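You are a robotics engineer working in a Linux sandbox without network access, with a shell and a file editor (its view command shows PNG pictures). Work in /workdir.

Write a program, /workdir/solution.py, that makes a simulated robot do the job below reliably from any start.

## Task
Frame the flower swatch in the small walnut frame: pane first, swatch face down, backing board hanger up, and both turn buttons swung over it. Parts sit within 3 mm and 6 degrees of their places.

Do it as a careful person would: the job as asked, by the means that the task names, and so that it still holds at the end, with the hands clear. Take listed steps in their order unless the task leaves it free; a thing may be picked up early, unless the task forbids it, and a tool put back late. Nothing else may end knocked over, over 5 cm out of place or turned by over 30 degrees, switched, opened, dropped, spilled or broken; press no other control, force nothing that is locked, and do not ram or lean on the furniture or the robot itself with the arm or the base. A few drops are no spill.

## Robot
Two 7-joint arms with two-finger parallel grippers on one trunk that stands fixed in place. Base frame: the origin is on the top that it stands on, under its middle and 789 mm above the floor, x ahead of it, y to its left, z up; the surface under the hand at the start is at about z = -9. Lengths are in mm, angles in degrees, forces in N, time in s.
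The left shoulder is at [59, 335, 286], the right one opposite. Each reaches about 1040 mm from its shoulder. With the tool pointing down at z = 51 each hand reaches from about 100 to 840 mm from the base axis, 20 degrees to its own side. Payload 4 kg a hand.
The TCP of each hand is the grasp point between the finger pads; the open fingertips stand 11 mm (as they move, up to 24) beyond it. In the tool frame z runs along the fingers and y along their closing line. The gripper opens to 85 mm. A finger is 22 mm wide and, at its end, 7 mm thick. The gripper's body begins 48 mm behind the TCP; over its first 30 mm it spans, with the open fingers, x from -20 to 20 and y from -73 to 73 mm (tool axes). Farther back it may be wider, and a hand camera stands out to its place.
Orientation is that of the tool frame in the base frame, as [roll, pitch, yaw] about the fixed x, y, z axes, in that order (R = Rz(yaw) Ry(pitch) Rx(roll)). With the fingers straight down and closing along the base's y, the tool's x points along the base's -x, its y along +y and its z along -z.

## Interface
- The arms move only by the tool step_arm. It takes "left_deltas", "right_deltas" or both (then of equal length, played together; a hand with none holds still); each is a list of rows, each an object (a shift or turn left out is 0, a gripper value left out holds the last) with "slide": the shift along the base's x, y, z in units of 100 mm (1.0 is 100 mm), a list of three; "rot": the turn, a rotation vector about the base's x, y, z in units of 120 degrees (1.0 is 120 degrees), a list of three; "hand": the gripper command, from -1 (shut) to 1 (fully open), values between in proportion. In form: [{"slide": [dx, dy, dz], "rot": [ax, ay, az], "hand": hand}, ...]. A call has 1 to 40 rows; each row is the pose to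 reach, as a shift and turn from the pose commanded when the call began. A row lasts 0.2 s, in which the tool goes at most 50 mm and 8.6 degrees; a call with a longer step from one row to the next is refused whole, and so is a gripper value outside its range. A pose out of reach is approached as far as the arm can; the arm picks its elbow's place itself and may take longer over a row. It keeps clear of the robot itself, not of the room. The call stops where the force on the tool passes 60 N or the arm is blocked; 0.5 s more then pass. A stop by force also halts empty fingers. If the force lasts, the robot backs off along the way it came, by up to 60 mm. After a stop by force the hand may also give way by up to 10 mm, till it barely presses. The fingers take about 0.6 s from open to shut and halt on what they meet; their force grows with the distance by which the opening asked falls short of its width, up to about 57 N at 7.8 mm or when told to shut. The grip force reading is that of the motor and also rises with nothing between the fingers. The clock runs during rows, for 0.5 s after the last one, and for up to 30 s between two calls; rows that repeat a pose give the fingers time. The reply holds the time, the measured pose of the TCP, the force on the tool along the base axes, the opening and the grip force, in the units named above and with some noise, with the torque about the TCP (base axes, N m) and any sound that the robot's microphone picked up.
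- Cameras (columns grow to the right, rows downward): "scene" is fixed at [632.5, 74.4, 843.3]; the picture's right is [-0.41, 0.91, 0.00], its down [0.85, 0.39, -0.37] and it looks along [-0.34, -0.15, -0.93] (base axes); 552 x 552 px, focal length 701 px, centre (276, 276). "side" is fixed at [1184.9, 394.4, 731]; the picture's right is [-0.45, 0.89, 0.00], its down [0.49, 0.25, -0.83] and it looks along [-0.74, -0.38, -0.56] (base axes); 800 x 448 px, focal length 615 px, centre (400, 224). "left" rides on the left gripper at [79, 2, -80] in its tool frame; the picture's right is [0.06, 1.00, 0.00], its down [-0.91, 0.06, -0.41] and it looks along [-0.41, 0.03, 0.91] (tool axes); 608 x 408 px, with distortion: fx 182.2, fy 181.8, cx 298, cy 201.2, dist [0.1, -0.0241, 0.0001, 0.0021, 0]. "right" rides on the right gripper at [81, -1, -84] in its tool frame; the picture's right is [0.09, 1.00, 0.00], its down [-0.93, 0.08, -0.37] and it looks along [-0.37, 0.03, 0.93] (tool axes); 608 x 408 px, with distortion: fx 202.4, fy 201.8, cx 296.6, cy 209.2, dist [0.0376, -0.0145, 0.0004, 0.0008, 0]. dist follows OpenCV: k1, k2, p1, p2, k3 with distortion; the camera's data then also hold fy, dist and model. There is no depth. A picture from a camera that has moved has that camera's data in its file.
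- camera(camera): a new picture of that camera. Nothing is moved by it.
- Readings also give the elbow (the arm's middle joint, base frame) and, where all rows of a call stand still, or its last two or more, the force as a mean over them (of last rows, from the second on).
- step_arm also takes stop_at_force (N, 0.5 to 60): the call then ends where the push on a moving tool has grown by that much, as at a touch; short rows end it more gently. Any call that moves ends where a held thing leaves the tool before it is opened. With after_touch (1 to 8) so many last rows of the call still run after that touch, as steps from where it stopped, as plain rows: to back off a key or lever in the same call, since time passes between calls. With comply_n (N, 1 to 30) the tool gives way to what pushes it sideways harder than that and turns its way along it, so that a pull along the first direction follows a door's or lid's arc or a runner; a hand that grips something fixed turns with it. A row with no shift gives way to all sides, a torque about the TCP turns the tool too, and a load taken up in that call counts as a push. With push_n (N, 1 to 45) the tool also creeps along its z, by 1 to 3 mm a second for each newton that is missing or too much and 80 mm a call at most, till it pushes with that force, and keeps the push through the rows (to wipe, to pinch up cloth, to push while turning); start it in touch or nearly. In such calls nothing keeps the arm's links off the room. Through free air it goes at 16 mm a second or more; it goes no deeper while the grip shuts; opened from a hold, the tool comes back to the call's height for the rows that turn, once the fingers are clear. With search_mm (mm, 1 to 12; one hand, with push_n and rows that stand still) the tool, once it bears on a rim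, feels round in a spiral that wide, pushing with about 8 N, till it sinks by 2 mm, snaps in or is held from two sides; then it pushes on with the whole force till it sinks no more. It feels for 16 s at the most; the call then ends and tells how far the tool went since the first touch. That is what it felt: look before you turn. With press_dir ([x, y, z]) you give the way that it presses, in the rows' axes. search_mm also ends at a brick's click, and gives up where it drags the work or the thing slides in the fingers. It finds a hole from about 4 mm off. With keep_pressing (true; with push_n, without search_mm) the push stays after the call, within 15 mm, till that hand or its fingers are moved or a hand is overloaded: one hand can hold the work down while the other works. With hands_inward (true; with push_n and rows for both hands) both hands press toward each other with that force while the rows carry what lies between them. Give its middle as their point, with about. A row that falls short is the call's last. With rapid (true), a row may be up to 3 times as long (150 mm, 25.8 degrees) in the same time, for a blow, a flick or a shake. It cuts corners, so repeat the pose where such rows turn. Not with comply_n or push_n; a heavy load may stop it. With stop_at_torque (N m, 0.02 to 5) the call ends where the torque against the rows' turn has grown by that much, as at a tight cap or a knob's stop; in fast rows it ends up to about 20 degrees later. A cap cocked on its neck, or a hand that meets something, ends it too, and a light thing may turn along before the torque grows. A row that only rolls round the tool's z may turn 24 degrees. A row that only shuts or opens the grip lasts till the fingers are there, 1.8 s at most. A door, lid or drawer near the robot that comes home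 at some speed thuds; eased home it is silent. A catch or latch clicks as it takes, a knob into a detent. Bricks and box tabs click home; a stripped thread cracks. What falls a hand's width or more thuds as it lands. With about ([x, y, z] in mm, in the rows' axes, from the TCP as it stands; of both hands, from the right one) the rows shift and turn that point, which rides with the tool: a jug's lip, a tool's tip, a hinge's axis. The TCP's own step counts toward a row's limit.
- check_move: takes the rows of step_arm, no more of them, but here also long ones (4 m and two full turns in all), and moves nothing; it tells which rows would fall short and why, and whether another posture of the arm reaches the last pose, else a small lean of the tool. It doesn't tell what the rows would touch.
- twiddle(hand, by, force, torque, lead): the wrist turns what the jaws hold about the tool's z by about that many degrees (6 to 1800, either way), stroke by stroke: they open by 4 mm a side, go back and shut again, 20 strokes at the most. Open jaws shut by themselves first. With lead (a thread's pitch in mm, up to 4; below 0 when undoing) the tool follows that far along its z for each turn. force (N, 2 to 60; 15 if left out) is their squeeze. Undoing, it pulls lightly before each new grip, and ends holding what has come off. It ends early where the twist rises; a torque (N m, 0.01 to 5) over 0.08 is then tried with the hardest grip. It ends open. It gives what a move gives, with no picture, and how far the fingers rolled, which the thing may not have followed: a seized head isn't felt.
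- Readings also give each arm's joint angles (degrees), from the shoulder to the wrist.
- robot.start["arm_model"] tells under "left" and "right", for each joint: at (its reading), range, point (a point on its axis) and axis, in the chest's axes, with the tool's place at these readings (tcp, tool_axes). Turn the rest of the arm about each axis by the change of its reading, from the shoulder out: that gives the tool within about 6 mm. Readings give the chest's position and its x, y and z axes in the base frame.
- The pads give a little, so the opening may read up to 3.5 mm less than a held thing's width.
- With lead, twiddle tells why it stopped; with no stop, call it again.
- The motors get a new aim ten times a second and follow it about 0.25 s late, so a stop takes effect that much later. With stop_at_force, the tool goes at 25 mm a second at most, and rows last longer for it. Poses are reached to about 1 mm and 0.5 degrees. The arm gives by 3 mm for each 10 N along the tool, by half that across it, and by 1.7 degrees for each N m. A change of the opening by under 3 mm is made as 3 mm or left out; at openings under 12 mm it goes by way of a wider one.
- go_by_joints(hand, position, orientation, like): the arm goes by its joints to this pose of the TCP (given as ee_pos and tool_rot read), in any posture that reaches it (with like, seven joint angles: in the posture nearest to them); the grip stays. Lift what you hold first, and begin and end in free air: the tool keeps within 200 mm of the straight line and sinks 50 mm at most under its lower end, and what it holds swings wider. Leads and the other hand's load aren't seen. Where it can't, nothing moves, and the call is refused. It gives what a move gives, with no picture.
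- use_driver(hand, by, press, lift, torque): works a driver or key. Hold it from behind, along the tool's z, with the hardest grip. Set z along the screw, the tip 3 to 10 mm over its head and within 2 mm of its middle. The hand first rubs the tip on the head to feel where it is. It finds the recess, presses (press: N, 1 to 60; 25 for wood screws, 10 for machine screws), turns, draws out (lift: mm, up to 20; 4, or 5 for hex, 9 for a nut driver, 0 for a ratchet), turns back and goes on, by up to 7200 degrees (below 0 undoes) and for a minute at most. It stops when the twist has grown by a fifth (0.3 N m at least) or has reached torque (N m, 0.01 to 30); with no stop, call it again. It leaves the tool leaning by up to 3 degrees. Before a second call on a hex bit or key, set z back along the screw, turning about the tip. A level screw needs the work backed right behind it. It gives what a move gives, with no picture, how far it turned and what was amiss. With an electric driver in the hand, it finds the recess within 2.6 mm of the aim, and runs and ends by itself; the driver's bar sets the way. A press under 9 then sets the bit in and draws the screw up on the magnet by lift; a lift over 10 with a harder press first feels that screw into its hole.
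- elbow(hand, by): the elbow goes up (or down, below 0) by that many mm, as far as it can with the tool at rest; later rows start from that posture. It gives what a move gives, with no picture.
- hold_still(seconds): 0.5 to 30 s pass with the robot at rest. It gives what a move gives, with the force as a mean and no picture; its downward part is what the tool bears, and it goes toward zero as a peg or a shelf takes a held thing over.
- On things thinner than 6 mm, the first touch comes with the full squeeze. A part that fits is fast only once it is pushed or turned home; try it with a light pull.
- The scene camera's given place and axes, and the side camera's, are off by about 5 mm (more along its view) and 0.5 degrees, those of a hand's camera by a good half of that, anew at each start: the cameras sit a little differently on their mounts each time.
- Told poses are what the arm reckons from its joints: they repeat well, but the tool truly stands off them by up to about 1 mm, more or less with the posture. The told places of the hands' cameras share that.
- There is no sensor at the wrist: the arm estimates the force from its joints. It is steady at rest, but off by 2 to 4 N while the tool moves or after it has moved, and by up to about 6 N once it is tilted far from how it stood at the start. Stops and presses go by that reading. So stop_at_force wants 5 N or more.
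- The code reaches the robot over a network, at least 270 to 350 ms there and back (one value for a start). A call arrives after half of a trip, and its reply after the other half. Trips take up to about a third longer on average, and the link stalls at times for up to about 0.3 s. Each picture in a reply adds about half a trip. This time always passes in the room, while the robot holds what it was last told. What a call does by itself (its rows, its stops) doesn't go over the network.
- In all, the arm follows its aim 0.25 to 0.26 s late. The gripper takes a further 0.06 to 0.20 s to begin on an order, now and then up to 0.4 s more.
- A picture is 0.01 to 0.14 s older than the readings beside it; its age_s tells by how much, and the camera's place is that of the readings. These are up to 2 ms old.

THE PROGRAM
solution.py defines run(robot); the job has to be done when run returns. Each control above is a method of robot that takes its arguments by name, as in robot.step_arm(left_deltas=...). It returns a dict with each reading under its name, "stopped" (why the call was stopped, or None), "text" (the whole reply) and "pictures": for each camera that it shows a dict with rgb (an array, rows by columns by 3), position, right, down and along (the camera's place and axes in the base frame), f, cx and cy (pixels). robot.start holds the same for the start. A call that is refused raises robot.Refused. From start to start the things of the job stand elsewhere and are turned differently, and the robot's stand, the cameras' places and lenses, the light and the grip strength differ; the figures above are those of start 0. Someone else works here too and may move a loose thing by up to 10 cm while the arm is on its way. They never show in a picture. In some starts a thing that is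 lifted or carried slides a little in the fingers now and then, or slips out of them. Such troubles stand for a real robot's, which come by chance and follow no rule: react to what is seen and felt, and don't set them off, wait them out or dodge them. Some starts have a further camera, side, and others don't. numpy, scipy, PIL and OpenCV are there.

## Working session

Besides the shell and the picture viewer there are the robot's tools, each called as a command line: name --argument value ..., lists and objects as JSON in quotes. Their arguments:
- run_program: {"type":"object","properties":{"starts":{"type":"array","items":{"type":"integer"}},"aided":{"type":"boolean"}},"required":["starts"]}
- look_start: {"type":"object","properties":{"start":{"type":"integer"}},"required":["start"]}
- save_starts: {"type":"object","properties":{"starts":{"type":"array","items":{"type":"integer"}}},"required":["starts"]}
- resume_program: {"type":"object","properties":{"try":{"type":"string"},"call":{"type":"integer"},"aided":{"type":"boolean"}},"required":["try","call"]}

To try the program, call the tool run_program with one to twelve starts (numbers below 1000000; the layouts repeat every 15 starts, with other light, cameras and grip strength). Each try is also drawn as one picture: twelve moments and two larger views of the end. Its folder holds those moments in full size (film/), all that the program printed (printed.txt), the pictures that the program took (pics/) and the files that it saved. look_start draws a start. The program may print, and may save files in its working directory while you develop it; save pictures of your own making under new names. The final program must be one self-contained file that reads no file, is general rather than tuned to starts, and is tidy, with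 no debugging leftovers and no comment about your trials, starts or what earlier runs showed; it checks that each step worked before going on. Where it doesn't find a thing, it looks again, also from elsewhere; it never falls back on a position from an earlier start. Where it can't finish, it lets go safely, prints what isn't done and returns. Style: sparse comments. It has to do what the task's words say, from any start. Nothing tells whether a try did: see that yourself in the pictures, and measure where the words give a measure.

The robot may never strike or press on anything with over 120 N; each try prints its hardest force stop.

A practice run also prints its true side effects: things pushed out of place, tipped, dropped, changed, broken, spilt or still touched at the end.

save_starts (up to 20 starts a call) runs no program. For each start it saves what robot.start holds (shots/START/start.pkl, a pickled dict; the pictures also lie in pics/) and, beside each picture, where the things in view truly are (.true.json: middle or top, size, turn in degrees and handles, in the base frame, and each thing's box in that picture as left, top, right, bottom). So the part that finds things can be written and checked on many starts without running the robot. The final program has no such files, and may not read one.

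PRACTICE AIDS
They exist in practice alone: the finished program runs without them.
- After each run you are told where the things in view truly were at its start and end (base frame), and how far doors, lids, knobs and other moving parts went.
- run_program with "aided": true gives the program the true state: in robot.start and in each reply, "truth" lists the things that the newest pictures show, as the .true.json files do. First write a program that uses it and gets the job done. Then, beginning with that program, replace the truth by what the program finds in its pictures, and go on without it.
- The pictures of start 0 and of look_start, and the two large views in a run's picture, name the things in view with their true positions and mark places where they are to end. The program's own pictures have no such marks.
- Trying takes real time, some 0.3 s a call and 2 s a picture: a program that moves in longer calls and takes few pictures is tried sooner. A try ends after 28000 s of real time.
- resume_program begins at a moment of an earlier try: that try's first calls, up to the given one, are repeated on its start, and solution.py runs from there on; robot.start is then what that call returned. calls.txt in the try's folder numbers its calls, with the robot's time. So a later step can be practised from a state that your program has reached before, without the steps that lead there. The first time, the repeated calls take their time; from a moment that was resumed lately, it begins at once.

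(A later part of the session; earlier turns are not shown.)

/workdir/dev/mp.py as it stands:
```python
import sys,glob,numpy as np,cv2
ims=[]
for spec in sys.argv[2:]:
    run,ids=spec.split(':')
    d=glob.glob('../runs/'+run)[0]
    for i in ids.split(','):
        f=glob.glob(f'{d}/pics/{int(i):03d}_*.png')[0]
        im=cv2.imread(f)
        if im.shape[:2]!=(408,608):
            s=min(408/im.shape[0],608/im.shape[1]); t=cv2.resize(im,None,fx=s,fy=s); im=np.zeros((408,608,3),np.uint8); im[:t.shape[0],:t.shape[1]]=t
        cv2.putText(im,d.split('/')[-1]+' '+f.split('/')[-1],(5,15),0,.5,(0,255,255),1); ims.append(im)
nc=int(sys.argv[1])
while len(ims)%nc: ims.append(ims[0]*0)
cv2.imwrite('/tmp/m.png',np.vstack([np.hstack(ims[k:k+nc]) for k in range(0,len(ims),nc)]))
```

View /tmp/s.png

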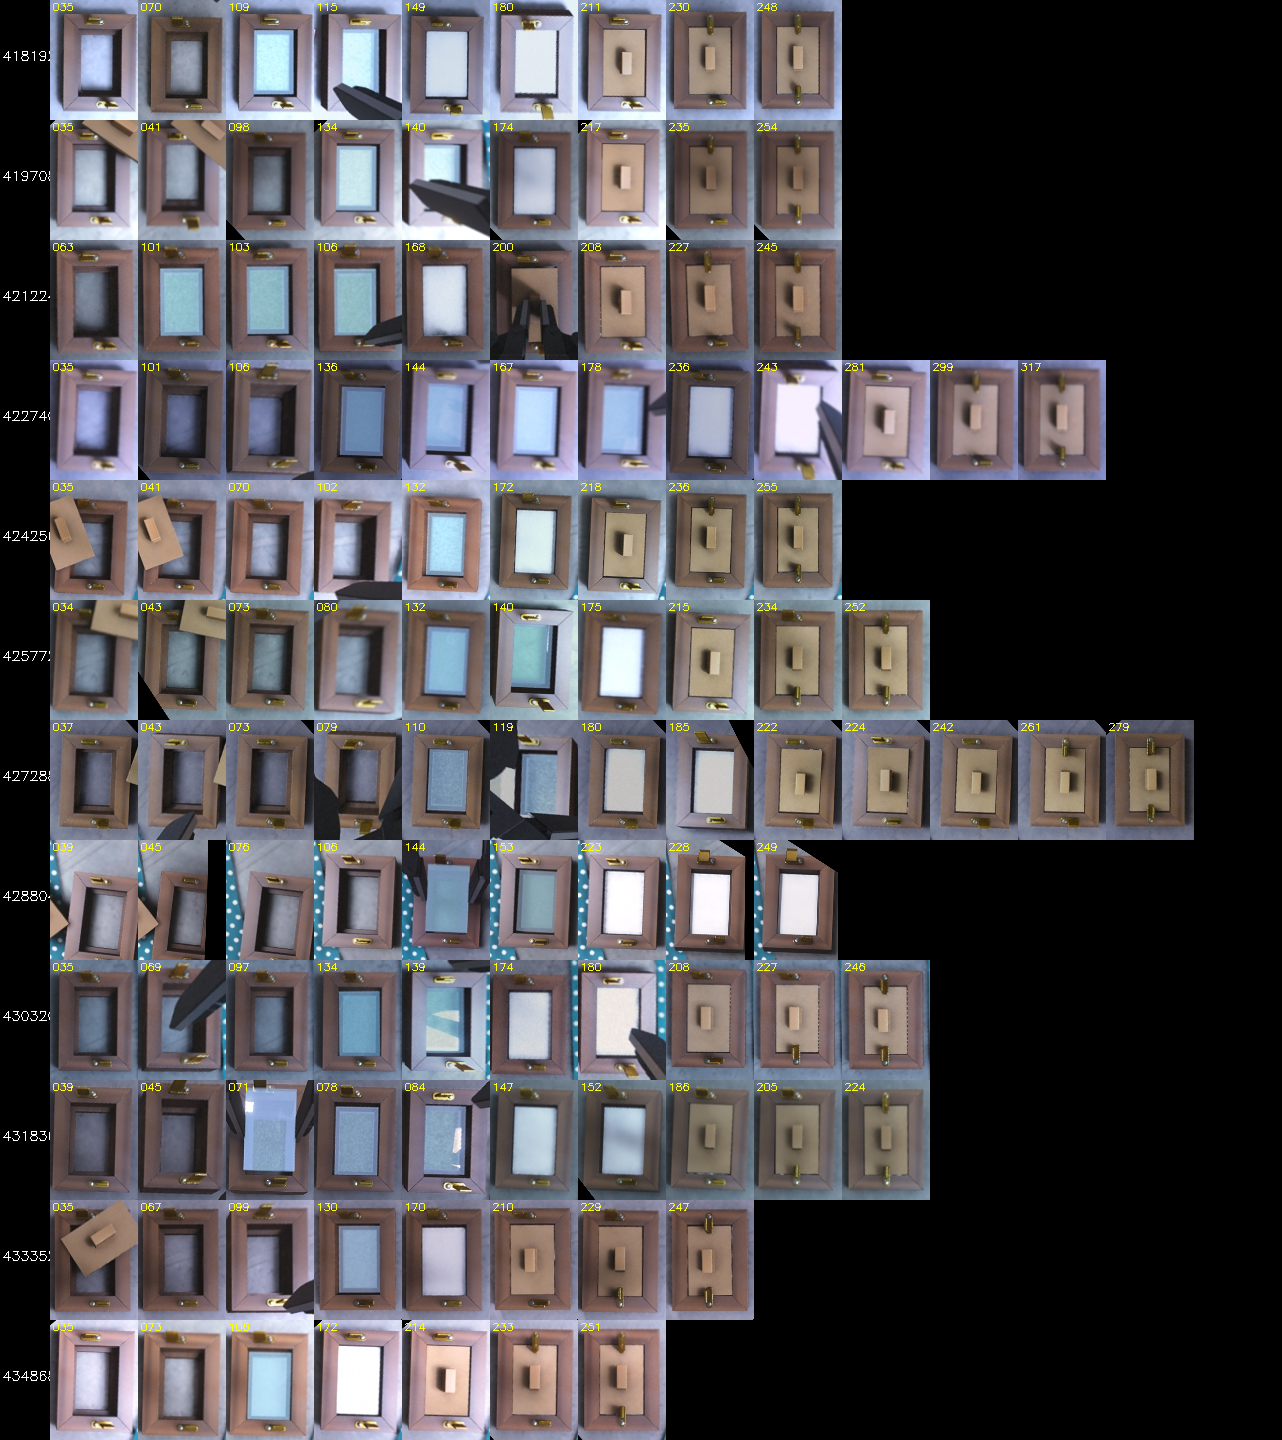

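run_program --starts '[436384,437900,439416,440932,442448,443964,445480,446996,448512,450028,451544,453060]'

```text
start 436384: the program ran to its end; ended at 480 s after 229 calls; force stops 0; side effects: none; picture: runs/045_start436384/film.png
truly, at the start (base frame, mm): small walnut frame middle [357.0, -182.0, 3.0], turned 18.0 degrees; acrylic pane middle [378.0, -309.0, 15.0], turned 103.0 degrees; flower swatch middle [213.0, -303.0, 15.0], turned 88.0 degrees; backing board middle [378.0, -226.0, 18.0], turned 85.0 degrees; right turn button middle [401.0, -157.0, 14.0], turned to 0.0 degrees (shut 90.0, open 0.0); small canvas middle [262.0, 22.0, 5.0], turned 14.0 degrees; teal dotted cotton middle [263.0, 23.0, -3.0], its own corners [[162.0, -143.0, -3.0], [425.0, -80.0, -3.0], [363.0, 184.0, -3.0], [100.0, 121.0, -3.0]], 100% lying open; left turn button middle [312.0, -206.0, 14.0], turned to 0.0 degrees (shut 90.0, open 0.0); ribbed rest middle [297.0, -305.0, 5.0], turned -2.0 degrees; sponge middle [342.0, 242.0, 13.0]
truly, at the end (base frame, mm): small walnut frame middle [358.0, -182.0, 3.0], turned 22.0 degrees; acrylic pane middle [358.0, -181.0, 1.0], turned 22.0 degrees; flower swatch middle [358.0, -182.0, 4.0], turned 23.0 degrees; backing board middle [359.0, -182.0, 12.0], turned -157.0 degrees; sponge middle [342.0, 242.0, 13.0]; ribbed rest middle [297.0, -305.0, 5.0], turned -2.0 degrees
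truly, parts that move: right turn button turns from 90 (shut) to 0 (open) degrees: 0 at the start, 0 to 89.9 on the way, 89.9 at the end; left turn button turns from 90 (shut) to 0 (open) degrees: 0 at the start, 0 to 89.2 on the way, 89.2 at the end
The swatch is framed.

start 437900: the program ran to its end; ended at 495 s after 242 calls; force stops 0; side effects: none; picture: runs/045_start437900/film.png
truly, at the start (base frame, mm): small walnut frame middle [359.0, -95.0, 6.0], turned 39.0 degrees; acrylic pane middle [496.0, -143.0, 15.0], turned 132.0 degrees; flower swatch middle [346.0, -237.0, 15.0], turned 122.0 degrees; backing board middle [420.0, -222.0, 22.0], turned -150.0 degrees; pen pot middle [248.0, -332.0, 48.0], turned 59.0 degrees; right turn button middle [394.0, -52.0, 18.0], turned to 0.0 degrees (shut 90.0, open 0.0); ribbed rest middle [424.0, -189.0, 6.0], turned 32.0 degrees; left turn button middle [323.0, -137.0, 18.0], turned to 0.0 degrees (shut 90.0, open 0.0); small canvas middle [255.0, 106.0, 8.0], turned 37.0 degrees; teal dotted cotton middle [255.0, 107.0, -1.0], its own corners [[228.0, -85.0, -1.0], [444.0, 77.0, -1.0], [282.0, 295.0, -1.0], [66.0, 133.0, 0.0]], 100% lying open
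truly, at the end (base frame, mm): small walnut frame middle [358.0, -91.0, 6.0], turned 41.0 degrees; acrylic pane middle [358.0, -91.0, 4.0], turned -140.0 degrees; flower swatch middle [358.0, -90.0, 7.0], turned -139.0 degrees; backing board middle [359.0, -91.0, 15.0], turned -139.0 degrees; pen pot middle [248.0, -332.0, 48.0], turned 59.0 degrees; sponge middle [179.0, 376.0, 15.0]; ribbed rest middle [418.0, -193.0, 6.0], turned 32.0 degrees; left turn button middle [325.0, -120.0, 18.0], turned to 88.7 degrees (shut 90.0, open 0.0)
truly, parts that move: right turn button turns from 90 (shut) to 0 (open) degrees: 0 at the start, 0 to 89.9 on the way, 89.9 at the end; left turn button turns from 90 (shut) to 0 (open) degrees: 0 at the start, 0 to 88.7 on the way, 88.7 at the end
The swatch is framed.

start 439416: the program ran to its end; ended at 460 s after 212 calls; force stops 0; side effects: none; picture: runs/045_start439416/film.png
truly, at the start (base frame, mm): small walnut frame middle [372.0, -105.0, 5.0], turned 29.0 degrees; acrylic pane middle [457.0, -243.0, 17.0], turned 102.0 degrees; flower swatch middle [272.0, -273.0, 17.0], turned 100.0 degrees; backing board middle [200.0, -326.0, 6.0], turned 106.0 degrees; right turn button middle [416.0, -68.0, 18.0], turned to 0.0 degrees (shut 90.0, open 0.0); left turn button middle [329.0, -142.0, 18.0], turned to 0.0 degrees (shut 90.0, open 0.0); ribbed rest middle [362.0, -257.0, 7.0], turned 10.0 degrees; small canvas middle [245.0, 78.0, 7.0], turned 19.0 degrees; teal dotted cotton middle [246.0, 78.0, -1.0], its own corners [[159.0, -95.0, -1.0], [415.0, -10.0, -1.0], [331.0, 248.0, -1.0], [75.0, 163.0, -1.0]], 100% lying open
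truly, at the end (base frame, mm): small walnut frame middle [373.0, -106.0, 5.0], turned 30.0 degrees; acrylic pane middle [374.0, -106.0, 4.0], turned -150.0 degrees; flower swatch middle [374.0, -106.0, 6.0], turned 30.0 degrees; backing board middle [373.0, -106.0, 15.0], turned 30.0 degrees; sponge middle [278.0, 386.0, 15.0]; ribbed rest middle [361.0, -258.0, 7.0], turned 10.0 degrees; small canvas middle [245.0, 78.0, 7.0], turned 19.0 degrees; teal dotted cotton middle [246.0, 78.0, -1.0], its own corners [[159.0, -95.0, -1.0], [415.0, -10.0, -1.0], [331.0, 248.0, -1.0], [75.0, 163.0, -1.0]], 100% lying open
truly, parts that move: right turn button turns from 90 (shut) to 0 (open) degrees: 0 at the start, 0 to 90.2 on the way, 90.2 at the end; left turn button turns from 90 (shut) to 0 (open) degrees: 0 at the start, 0 to 90 on the way, 90 at the end
The swatch is framed.

start 440932: the program ran to its end; ended at 615 s after 307 calls; force stops 0; side effects: none; picture: runs/045_start440932/film.png
truly, at the start (base frame, mm): small walnut frame middle [424.0, 17.0, 3.0], turned -105.0 degrees; acrylic pane middle [602.0, 111.0, 12.0], turned -28.0 degrees; flower swatch middle [525.0, -36.0, 13.0], turned 153.0 degrees; backing board middle [554.0, 125.0, 18.0], turned 139.0 degrees; left turn button middle [428.0, 70.0, 14.0], turned to 0.0 degrees (shut 90.0, open 0.0); right turn button middle [420.0, -36.0, 14.0], turned to 0.0 degrees (shut 90.0, open 0.0); small canvas middle [251.0, 196.0, 5.0], turned 61.0 degrees; teal dotted cotton middle [251.0, 197.0, -3.0], its own corners [[304.0, 10.0, -3.0], [436.0, 245.0, -3.0], [201.0, 380.0, -3.0], [68.0, 144.0, -3.0]], 100% lying open; ribbed rest middle [562.0, 37.0, 4.0], turned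 63.0 degrees
truly, at the end (base frame, mm): small walnut frame middle [422.0, 23.0, 3.0], turned -105.0 degrees; acrylic pane middle [422.0, 24.0, 1.0], turned -104.0 degrees; flower swatch middle [422.0, 24.0, 4.0], turned 75.0 degrees; backing board middle [422.0, 24.0, 12.0], turned -105.0 degrees; small canvas middle [251.0, 196.0, 5.0], turned 61.0 degrees; teal dotted cotton middle [251.0, 197.0, -3.0], its own corners [[304.0, 10.0, -3.0], [436.0, 245.0, -3.0], [201.0, 380.0, -3.0], [68.0, 144.0, -3.0]], 100% lying open; left turn button middle [433.0, 64.0, 14.0], turned to 89.9 degrees (shut 90.0, open 0.0); right turn button middle [411.0, -17.0, 14.0], turned to 88.4 degrees (shut 90.0, open 0.0); sponge middle [116.0, 447.0, 13.0]; ribbed rest middle [564.0, 41.0, 4.0], turned 63.0 degrees
truly, parts that move: left turn button turns from 90 (shut) to 0 (open) degrees: 0 at the start, 0 to 89.9 on the way, 89.9 at the end; right turn button turns from 90 (shut) to 0 (open) degrees: 0 at the start, 0 to 88.4 on the way, 88.4 at the end
Trying again: the pane was not found
The swatch is framed.

start 442448: the program ran to its end; ended at 541 s after 261 calls; force stops 0; side effects: none; picture: runs/045_start442448/film.png
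truly, at the start (base frame, mm): small walnut frame middle [365.0, 25.0, 6.0], turned 36.0 degrees; acrylic pane middle [561.0, -2.0, 18.0], turned -58.0 degrees; flower swatch middle [416.0, -90.0, 18.0], turned 122.0 degrees; backing board middle [295.0, 14.0, 19.0], turned -92.0 degrees; pen pot middle [280.0, -212.0, 48.0], turned 171.0 degrees; right turn button middle [402.0, 64.0, 17.0], turned to 0.0 degrees (shut 90.0, open 0.0); small canvas middle [246.0, 189.0, 8.0], turned 42.0 degrees; teal dotted cotton middle [246.0, 190.0, 0.0], its own corners [[236.0, -4.0, 0.0], [437.0, 178.0, 0.0], [256.0, 380.0, 0.0], [56.0, 199.0, 0.0]], 100% lying open; ribbed rest middle [486.0, -46.0, 8.0], turned 32.0 degrees; left turn button middle [329.0, -14.0, 17.0], turned to 0.0 degrees (shut 90.0, open 0.0)
truly, at the end (base frame, mm): small walnut frame middle [364.0, 30.0, 6.0], turned 36.0 degrees; acrylic pane middle [365.0, 29.0, 4.0], turned -144.0 degrees; flower swatch middle [365.0, 29.0, 7.0], turned -144.0 degrees; backing board middle [365.0, 30.0, 15.0], turned -144.0 degrees; pen pot middle [280.0, -212.0, 48.0], turned 171.0 degrees; small canvas middle [246.0, 189.0, 8.0], turned 42.0 degrees; teal dotted cotton middle [246.0, 190.0, 0.0], its own corners [[236.0, -4.0, 0.0], [437.0, 178.0, 0.0], [256.0, 380.0, 0.0], [56.0, 199.0, 0.0]], 100% lying open; right turn button middle [399.0, 54.0, 17.0], turned to 91.6 degrees (shut 90.0, open 0.0); sponge middle [144.0, 429.0, 15.0]; ribbed rest middle [486.0, -46.0, 8.0], turned 32.0 degrees; left turn button middle [330.0, 5.0, 17.0], turned to 89.0 degrees (shut 90.0, open 0.0)
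truly, parts that move: right turn button turns from 90 (shut) to 0 (open) degrees: 0 at the start, 0 to 91.6 on the way, 91.6 at the end; left turn button turns from 90 (shut) to 0 (open) degrees: 0 at the start, 0 to 89 on the way, 89 at the end
The swatch is framed.

start 443964: the program ran to its end; ended at 498 s after 231 calls; force stops 0; side effects: none; picture: runs/045_start443964/film.png
truly, at the start (base frame, mm): small walnut frame middle [250.0, -216.0, 1.0], turned 10.0 degrees; acrylic pane middle [459.0, -295.0, 12.0], turned -67.0 degrees; flower swatch middle [284.0, -325.0, 12.0], turned 100.0 degrees; backing board middle [199.0, -377.0, 1.0], turned -96.0 degrees; glue bottle middle [439.0, -120.0, 82.0], turned 114.0 degrees; ribbed rest middle [373.0, -309.0, 2.0], turned 10.0 degrees; small canvas middle [277.0, 17.0, 3.0], turned 14.0 degrees; teal dotted cotton middle [277.0, 17.0, -6.0], its own corners [[177.0, -149.0, -6.0], [440.0, -84.0, -6.0], [376.0, 180.0, -6.0], [114.0, 114.0, -5.0]], 100% lying open; right turn button middle [302.0, -196.0, 13.0], turned to 0.0 degrees (shut 90.0, open 0.0); left turn button middle [198.0, -235.0, 13.0], turned to 0.0 degrees (shut 90.0, open 0.0); sponge middle [305.0, 234.0, 10.0]
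truly, at the end (base frame, mm): small walnut frame middle [250.0, -211.0, 1.0], turned 7.0 degrees; acrylic pane middle [250.0, -211.0, -1.0], turned 7.0 degrees; flower swatch middle [251.0, -211.0, 2.0], turned -174.0 degrees; backing board middle [250.0, -211.0, 11.0], turned -173.0 degrees; sponge middle [305.0, 234.0, 10.0]
truly, parts that move: right turn button turns from 90 (shut) to 0 (open) degrees: 0 at the start, 0 to 93.4 on the way, 90.9 at the end; left turn button turns from 90 (shut) to 0 (open) degrees: 0 at the start, 0 to 89.4 on the way, 89.2 at the end
The swatch is framed.

start 445480: the program ran to its end; ended at 390 s after 197 calls; force stops 0; side effects: none; picture: runs/045_start445480/film.png
truly, at the start (base frame, mm): small walnut frame middle [341.0, -26.0, 5.0], turned 33.0 degrees; acrylic pane middle [466.0, -104.0, 15.0], turned 118.0 degrees; flower swatch middle [308.0, -184.0, 15.0], turned 117.0 degrees; backing board middle [431.0, -151.0, 22.0], turned 47.0 degrees; ribbed rest middle [386.0, -144.0, 6.0], turned 27.0 degrees; right turn button middle [382.0, 13.0, 17.0], turned to 0.0 degrees (shut 90.0, open 0.0); left turn button middle [301.0, -65.0, 17.0], turned to 0.0 degrees (shut 90.0, open 0.0)
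truly, at the end (base frame, mm): small walnut frame middle [339.0, -25.0, 5.0], turned 36.0 degrees; acrylic pane middle [338.0, -25.0, 4.0], turned -143.0 degrees; flower swatch middle [338.0, -24.0, 6.0], turned -143.0 degrees; backing board middle [338.0, -25.0, 15.0], turned 37.0 degrees; small canvas middle [189.0, 157.0, 6.0], turned 35.0 degrees; teal dotted cotton middle [189.0, 157.0, -1.0], its own corners [[154.0, -34.0, -1.0], [377.0, 120.0, -1.0], [225.0, 344.0, -1.0], [2.0, 191.0, -1.0]], 100% lying open; sponge middle [127.0, 440.0, 15.0]; ribbed rest middle [383.0, -146.0, 6.0], turned 27.0 degrees; right turn button middle [374.0, 2.0, 17.0], turned to 88.5 degrees (shut 90.0, open 0.0)
truly, parts that move: right turn button turns from 90 (shut) to 0 (open) degrees: 0 at the start, 0 to 88.5 on the way, 88.5 at the end; left turn button turns from 90 (shut) to 0 (open) degrees: 0 at the start, 0 to 88.2 on the way, 88.2 at the end
The swatch is framed.

start 446996: the program ran to its end; ended at 458 s after 218 calls; force stops 0; side effects: none; picture: runs/045_start446996/film.png
truly, at the start (base frame, mm): small walnut frame middle [389.0, 51.0, 5.0], turned 53.0 degrees; acrylic pane middle [503.0, -55.0, 17.0], turned -57.0 degrees; flower swatch middle [361.0, -154.0, 17.0], turned 126.0 degrees; backing board middle [407.0, 19.0, 18.0], turned -104.0 degrees; right turn button middle [411.0, 97.0, 16.0], turned to 0.0 degrees (shut 90.0, open 0.0); left turn button middle [367.0, 5.0, 16.0], turned to 0.0 degrees (shut 90.0, open 0.0); small canvas middle [229.0, 187.0, 8.0], turned 40.0 degrees; ribbed rest middle [430.0, -103.0, 7.0], turned 36.0 degrees; teal dotted cotton middle [229.0, 187.0, -1.0], its own corners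 [[211.0, -6.0, -1.0], [420.0, 166.0, -1.0], [249.0, 377.0, -1.0], [40.0, 205.0, 0.0]], 100% lying open; pen pot middle [229.0, -254.0, 48.0], turned -73.0 degrees
truly, at the end (base frame, mm): small walnut frame middle [389.0, 52.0, 5.0], turned 53.0 degrees; acrylic pane middle [389.0, 51.0, 4.0], turned 53.0 degrees; flower swatch middle [389.0, 52.0, 6.0], turned -127.0 degrees; backing board middle [389.0, 52.0, 14.0], turned -127.0 degrees; pen pot middle [229.0, -254.0, 48.0], turned -73.0 degrees; right turn button middle [414.0, 84.0, 16.0], turned to 89.7 degrees (shut 90.0, open 0.0); small canvas middle [229.0, 187.0, 8.0], turned 40.0 degrees; teal dotted cotton middle [229.0, 187.0, -1.0], its own corners [[211.0, -6.0, -1.0], [420.0, 166.0, -1.0], [249.0, 377.0, -1.0], [40.0, 205.0, 0.0]], 100% lying open; sponge middle [171.0, 467.0, 15.0]; left turn button middle [365.0, 20.0, 16.0], turned to 89.8 degrees (shut 90.0, open 0.0)
truly, parts that move: right turn button turns from 90 (shut) to 0 (open) degrees: 0 at the start, 0 to 89.7 on the way, 89.7 at the end; left turn button turns from 90 (shut) to 0 (open) degrees: 0 at the start, 0 to 89.8 on the way, 89.8 at the end
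Trying again: stopped in row 15 (left hand): the held thing left the tool; the commanded pose is now the measured one
The swatch is framed.

start 448512: the program ran to its end; ended at 562 s after 269 calls; force stops 0; side effects: none; picture: runs/045_start448512/film.png
truly, at the start (base frame, mm): small walnut frame middle [357.0, -200.0, -3.0], turned 12.0 degrees; acrylic pane middle [420.0, -307.0, 8.0], turned -88.0 degrees; flower swatch middle [231.0, -334.0, 9.0], turned 98.0 degrees; backing board middle [294.0, -170.0, 11.0], turned 93.0 degrees; small canvas middle [260.0, 18.0, -1.0], turned 14.0 degrees; right turn button middle [407.0, -179.0, 8.0], turned to 0.0 degrees (shut 90.0, open 0.0); teal dotted cotton middle [260.0, 19.0, -10.0], its own corners [[158.0, -146.0, -10.0], [421.0, -84.0, -10.0], [360.0, 180.0, -10.0], [97.0, 118.0, -9.0]], 100% lying open; left turn button middle [307.0, -221.0, 8.0], turned to 0.0 degrees (shut 90.0, open 0.0); ribbed rest middle [325.0, -322.0, -1.0], turned 8.0 degrees; sponge middle [298.0, 302.0, 6.0]
truly, at the end (base frame, mm): small walnut frame middle [358.0, -199.0, -3.0], turned 14.0 degrees; acrylic pane middle [359.0, -198.0, -5.0], turned 14.0 degrees; flower swatch middle [359.0, -199.0, -2.0], turned 14.0 degrees; backing board middle [359.0, -199.0, 6.0], turned -166.0 degrees; sponge middle [298.0, 302.0, 6.0]; ribbed rest middle [325.0, -322.0, -1.0], turned 8.0 degrees
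truly, parts that move: right turn button turns from 90 (shut) to 0 (open) degrees: 0 at the start, 0 to 90.5 on the way, 90.5 at the end; left turn button turns from 90 (shut) to 0 (open) degrees: 0 at the start, 0 to 88.1 on the way, 88.1 at the end
Trying again: the board is no longer where it was
The swatch is framed.

start 450028: the program ran to its end; ended at 542 s after 277 calls; force stops 0; side effects: none; picture: runs/045_start450028/film.png
truly, at the start (base frame, mm): small walnut frame middle [308.0, -204.0, 5.0], turned -22.0 degrees; acrylic pane middle [362.0, -340.0, 15.0], turned -111.0 degrees; flower swatch middle [189.0, -321.0, 15.0], turned 84.0 degrees; backing board middle [312.0, -285.0, 20.0], turned -38.0 degrees; right turn button middle [357.0, -213.0, 15.0], turned to 0.0 degrees (shut 90.0, open 0.0); small canvas middle [283.0, 20.0, 6.0], turned 6.0 degrees; teal dotted cotton middle [284.0, 20.0, -1.0], its own corners [[161.0, -130.0, -1.0], [430.0, -103.0, -1.0], [405.0, 167.0, -1.0], [136.0, 140.0, -1.0]], 100% lying open; sponge middle [392.0, 222.0, 15.0]; ribbed rest middle [276.0, -331.0, 6.0], turned -6.0 degrees; left turn button middle [258.0, -194.0, 15.0], turned to 0.0 degrees (shut 90.0, open 0.0)
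truly, at the end (base frame, mm): small walnut frame middle [307.0, -205.0, 5.0], turned -21.0 degrees; acrylic pane middle [307.0, -205.0, 3.0], turned -21.0 degrees; flower swatch middle [307.0, -205.0, 5.0], turned -21.0 degrees; backing board middle [307.0, -205.0, 13.0], turned -21.0 degrees; sponge middle [392.0, 222.0, 15.0]; ribbed rest middle [276.0, -331.0, 6.0], turned -6.0 degrees; right turn button middle [345.0, -220.0, 15.0], turned to 90.1 degrees (shut 90.0, open 0.0); small canvas middle [283.0, 20.0, 6.0], turned 6.0 degrees
truly, parts that move: right turn button turns from 90 (shut) to 0 (open) degrees: 0 at the start, 0 to 90.1 on the way, 90.1 at the end; left turn button turns from 90 (shut) to 0 (open) degrees: 0 at the start, 0 to 90.1 on the way, 90.1 at the end
The swatch is framed.

start 451544: the program ran to its end; ended at 628 s after 284 calls; force stops 0; side effects: none; picture: runs/045_start451544/film.png
truly, at the start (base frame, mm): small walnut frame middle [204.0, -288.0, 0.0], turned -18.0 degrees; acrylic pane middle [362.0, -455.0, 9.0], turned 104.0 degrees; flower swatch middle [172.0, -457.0, 10.0], turned 92.0 degrees; backing board middle [234.0, -207.0, 14.0], turned 27.0 degrees; pen pot middle [431.0, -66.0, 42.0], turned 136.0 degrees; teal dotted cotton middle [294.0, -104.0, -7.0], its own corners [[155.0, -241.0, -7.0], [426.0, -242.0, -7.0], [429.0, 29.0, -7.0], [159.0, 31.0, -7.0]], 100% lying open; small canvas middle [250.0, -67.0, 1.0], turned -1.0 degrees; glue bottle middle [406.0, -299.0, 80.0], turned 126.0 degrees; ribbed rest middle [266.0, -453.0, 1.0], turned 2.0 degrees; sponge middle [404.0, 142.0, 9.0]; right turn button middle [255.0, -294.0, 10.0], turned to 0.0 degrees (shut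 90.0, open 0.0); left turn button middle [154.0, -282.0, 10.0], turned to 0.0 degrees (shut 90.0, open 0.0)
truly, at the end (base frame, mm): small walnut frame middle [230.0, -280.0, 0.0], turned -11.0 degrees; acrylic pane middle [231.0, -280.0, -2.0], turned -11.0 degrees; flower swatch middle [230.0, -280.0, 0.0], turned 169.0 degrees; backing board middle [230.0, -280.0, 8.0], turned -11.0 degrees; sponge middle [404.0, 142.0, 9.0]; ribbed rest middle [261.0, -454.0, 1.0], turned 2.0 degrees
truly, parts that move: right turn button turns from 90 (shut) to 0 (open) degrees: 0 at the start, 0 to 89 on the way, 88.9 at the end; left turn button turns from 90 (shut) to 0 (open) degrees: 0 at the start, 0 to 89.2 on the way, 89.2 at the end
The swatch is framed.

start 453060: the program ran to its end; ended at 473 s after 229 calls; force stops 0; side effects: none; picture: runs/045_start453060/film.png
truly, at the start (base frame, mm): small walnut frame middle [413.0, 30.0, -2.0], turned -134.0 degrees; acrylic pane middle [581.0, -33.0, 7.0], turned -33.0 degrees; flower swatch middle [440.0, -157.0, 8.0], turned 131.0 degrees; backing board middle [582.0, -38.0, 15.0], turned 75.0 degrees; left turn button middle [443.0, 75.0, 9.0], turned to 0.0 degrees (shut 90.0, open 0.0); right turn button middle [384.0, -14.0, 9.0], turned to 0.0 degrees (shut 90.0, open 0.0); small canvas middle [277.0, 166.0, 0.0], turned 48.0 degrees; teal dotted cotton middle [277.0, 167.0, -9.0], its own corners [[287.0, -27.0, -9.0], [469.0, 173.0, -9.0], [269.0, 357.0, -9.0], [87.0, 157.0, -8.0]], 100% lying open; ribbed rest middle [508.0, -98.0, -1.0], turned 41.0 degrees; pen pot middle [278.0, -240.0, 40.0], turned 163.0 degrees; sponge middle [188.0, 390.0, 7.0]
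truly, at the end (base frame, mm): small walnut frame middle [411.0, 36.0, -2.0], turned -133.0 degrees; acrylic pane middle [411.0, 37.0, -4.0], turned 47.0 degrees; flower swatch middle [411.0, 37.0, -2.0], turned -133.0 degrees; backing board middle [412.0, 37.0, 7.0], turned 47.0 degrees; pen pot middle [278.0, -240.0, 40.0], turned 163.0 degrees; small canvas middle [277.0, 166.0, 0.0], turned 48.0 degrees; teal dotted cotton middle [277.0, 167.0, -9.0], its own corners [[287.0, -27.0, -9.0], [469.0, 173.0, -9.0], [269.0, 357.0, -9.0], [87.0, 157.0, -8.0]], 100% lying open; sponge middle [188.0, 390.0, 7.0]; left turn button middle [440.0, 68.0, 9.0], turned to 89.3 degrees (shut 90.0, open 0.0); right turn button middle [382.0, 5.0, 9.0], turned to 88.6 degrees (shut 90.0, open 0.0)
truly, parts that move: left turn button turns from 90 (shut) to 0 (open) degrees: 0 at the start, 0 to 89.3 on the way, 89.3 at the end; right turn button turns from 90 (shut) to 0 (open) degrees: 0 at the start, 0 to 88.6 on the way, 88.6 at the end
The swatch is framed.
```

```bash
cd /workdir/dev && python strip.py '045_*'; a=$(ls ../runs/044_start428804/pics | grep png | tail -1 | cut -d_ -f1); b=$(ls ../runs/045_start451544/pics | grep png | tail -1| cut -d_ -f1); python mp.py 2 044_start428804:$a 045_start451544:$b; ls ../runs/045_start440932/pics | grep png | tr '\n' ' '
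```

```text
000_left.png 000_right.png 000_scene.png 000_side.png 005_scene.png 009_left.png 011_left.png 014_left.png 016_left.png 019_left.png 021_left.png 024_left.png 026_left.png 029_left.png 031_left.png 035_left.png 038_left.png 042_left.png 044_left.png 049_left.png 052_left.png 054_left.png 057_left.png 059_left.png 062_left.png 064_left.png 067_left.png 069_left.png 072_left.png 078_left.png 087_left.png 093_scene.png 097_right.png 099_right.png 102_scene.png 107_left.png 110_left.png 112_left.png 114_left.png 116_left.png 119_left.png 121_left.png 123_left.png 125_left.png 128_left.png 132_left.png 134_left.png 135_side.png 139_left.png 142_left.png 146_left.png 149_left.png 151_left.png 154_scene.png 157_left.png 159_left.png 164_left.png 172_left.png 180_left.png 187_left.png 189_left.png 207_right.png 209_right.png 212_right.png 214_right.png 219_right.png 221_right.png 223_right.png 225_right.png 227_right.png 229_right.png 231_right.png 234_right.png 236_right.png 238_right.png 243_right.png 253_right.png 268_right.png 270_right.png 273_right.png 275_right.png 280_right.png 288_right.png 295_right.png 302_right.png 305_right.png 312_right.png 314_right.png 319_right.png 330_right.png 332_right.png 337_right.png 348_right.png 350_right.png 
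```

View /tmp/s.png

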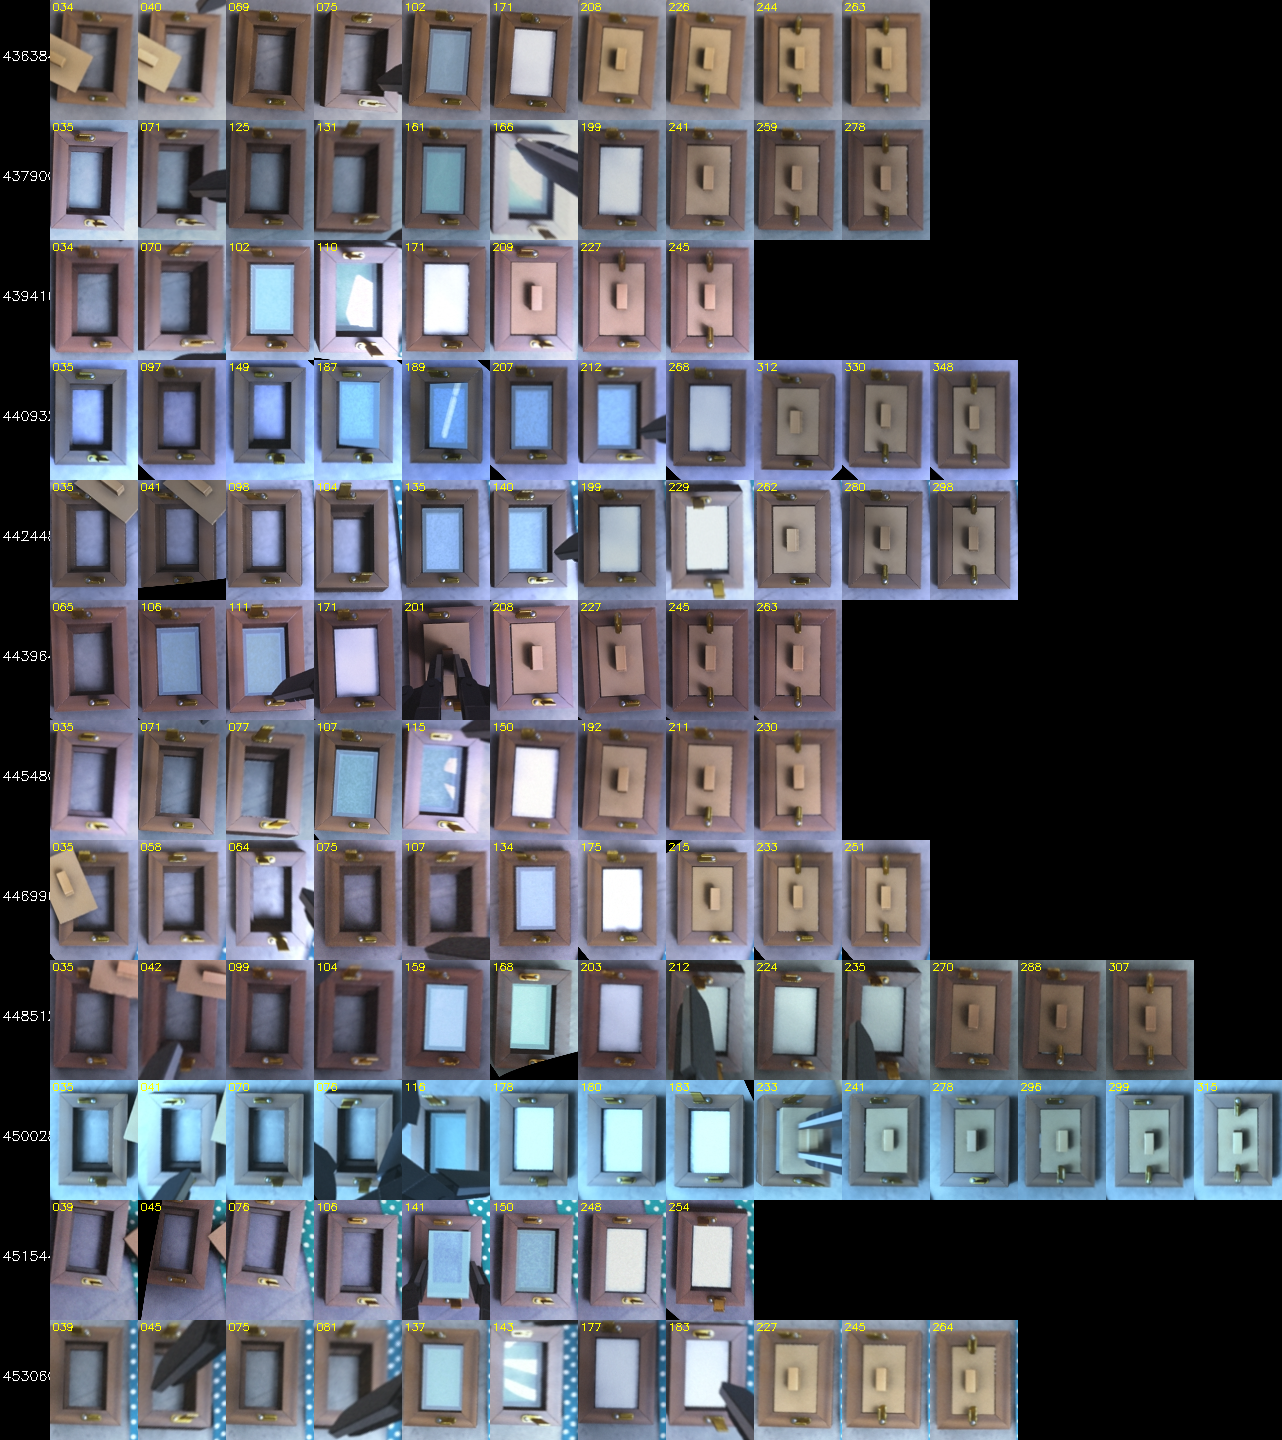

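View /tmp/m.png

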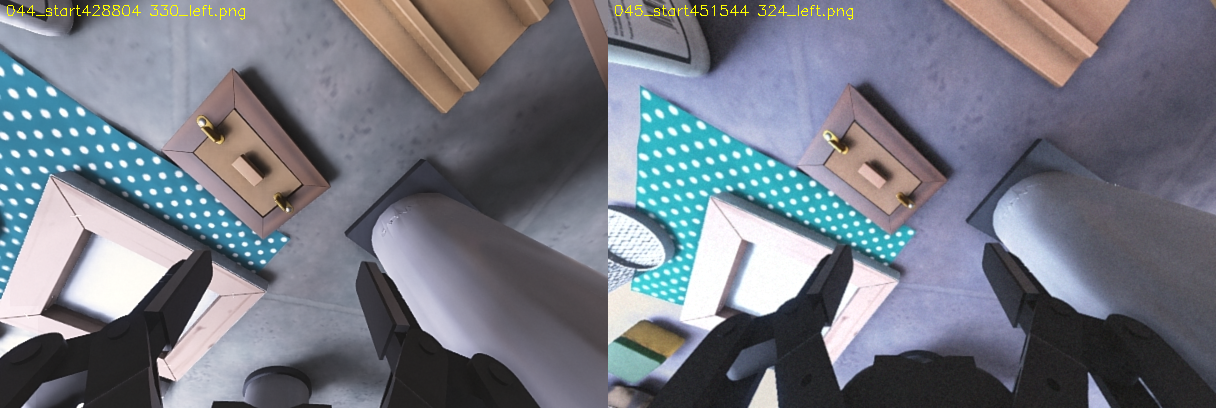

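```bash
cd /workdir && cmp solution.py dev/final_v4.py && cmp solution.py runs/045_start453060/solution.py && echo "same as the tested file"; python -m pyflakes solution.py; grep -nE "^(import|from) " solution.py; echo "--- file access / aids / leftovers:"; grep -nE "\bopen\(|pickle|json|imread|imwrite|truth|np\.load|np\.save|TODO|debug" solution.py; echo "--- prints:"; grep -n "print(" solution.py; echo "--- comments:"; grep -nE "^\s*#" solution.py | cut -c1-150; cat runs/044*/printed.txt runs/045*/printed.txt | cut -c1-75 | sort | uniq -c
```

```text
same as the tested file
2:import collections
3:import contextlib
4:import itertools
5:import re
7:import cv2
8:import numpy as np
9:from scipy import ndimage
10:from scipy.spatial import ConvexHull, cKDTree
11:from scipy.spatial.transform import Rotation
--- file access / aids / leftovers:
--- prints:
1610:                print(f"Trying again: {trouble}")
1627:        print("Not done: " + ", ".join(what for what, *_ in steps) if steps else "The swatch is framed.")
--- comments:
16:# ---------------------------------------------------------------- geometry
105:# ---------------------------------------------------------------- arms
110:# Balls (x, y, z, radius) in the tool frame that cover the hand, its camera and the wrist.
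283:# ---------------------------------------------------------------- pictures
285:# Brightness, then red against green and yellow against blue, which count for more.
357:# ---------------------------------------------------------------- shapes
359:# Sizes at scale 1; the true scale is measured.
429:# Mean and spread of the tones that a thing shows against the room.
448:# ---------------------------------------------------------------- fitting shapes to edges
530:# ---------------------------------------------------------------- searching
702:# ---------------------------------------------------------------- moving about and finding things
705:# Height of each part's underside over the frame's rim once it is seated.
997:# ---------------------------------------------------------------- the job
999:# pose is the tool's in the part's frame; a grip on_floor is found by touching what the part lies on.
1006:# The outside of a finger's linkage, seen from the fingertip: x along the finger, z toward the other one.
1056:    # Taking and setting down
1112:            # The pads only get down beside something as thin as the pane when they are pressed.
1170:            # From over the rim, the camera sees none of the frame's outer walls.
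1203:            # A button takes up one half of each short side.
1249:    # The buttons
1310:    # Turning a sheet over
1362:        # The near edge swings up about the far one while the fingers shut.
1416:        # Askew, the lower edge has room to spare on its way into the pocket.
1420:            # The way is high enough for a swatch that slides down to the fingertips.
1428:            # An early touch means that the swatch has slid down in the fingers.
1455:        # With no room under it, the swatch is lifted by its edges, barely touching them.
1463:    # The steps; each acts once, or tells that it is done
     24 The swatch is framed.
      1 Trying again: stopped in row 15 (left hand): the held thing left the tool; 
      1 Trying again: stopped in row 8 (left hand): the held thing left the tool; t
      2 Trying again: the board is no longer where it was
      1 Trying again: the pane was not found
python3.13: No module named pyflakes
```

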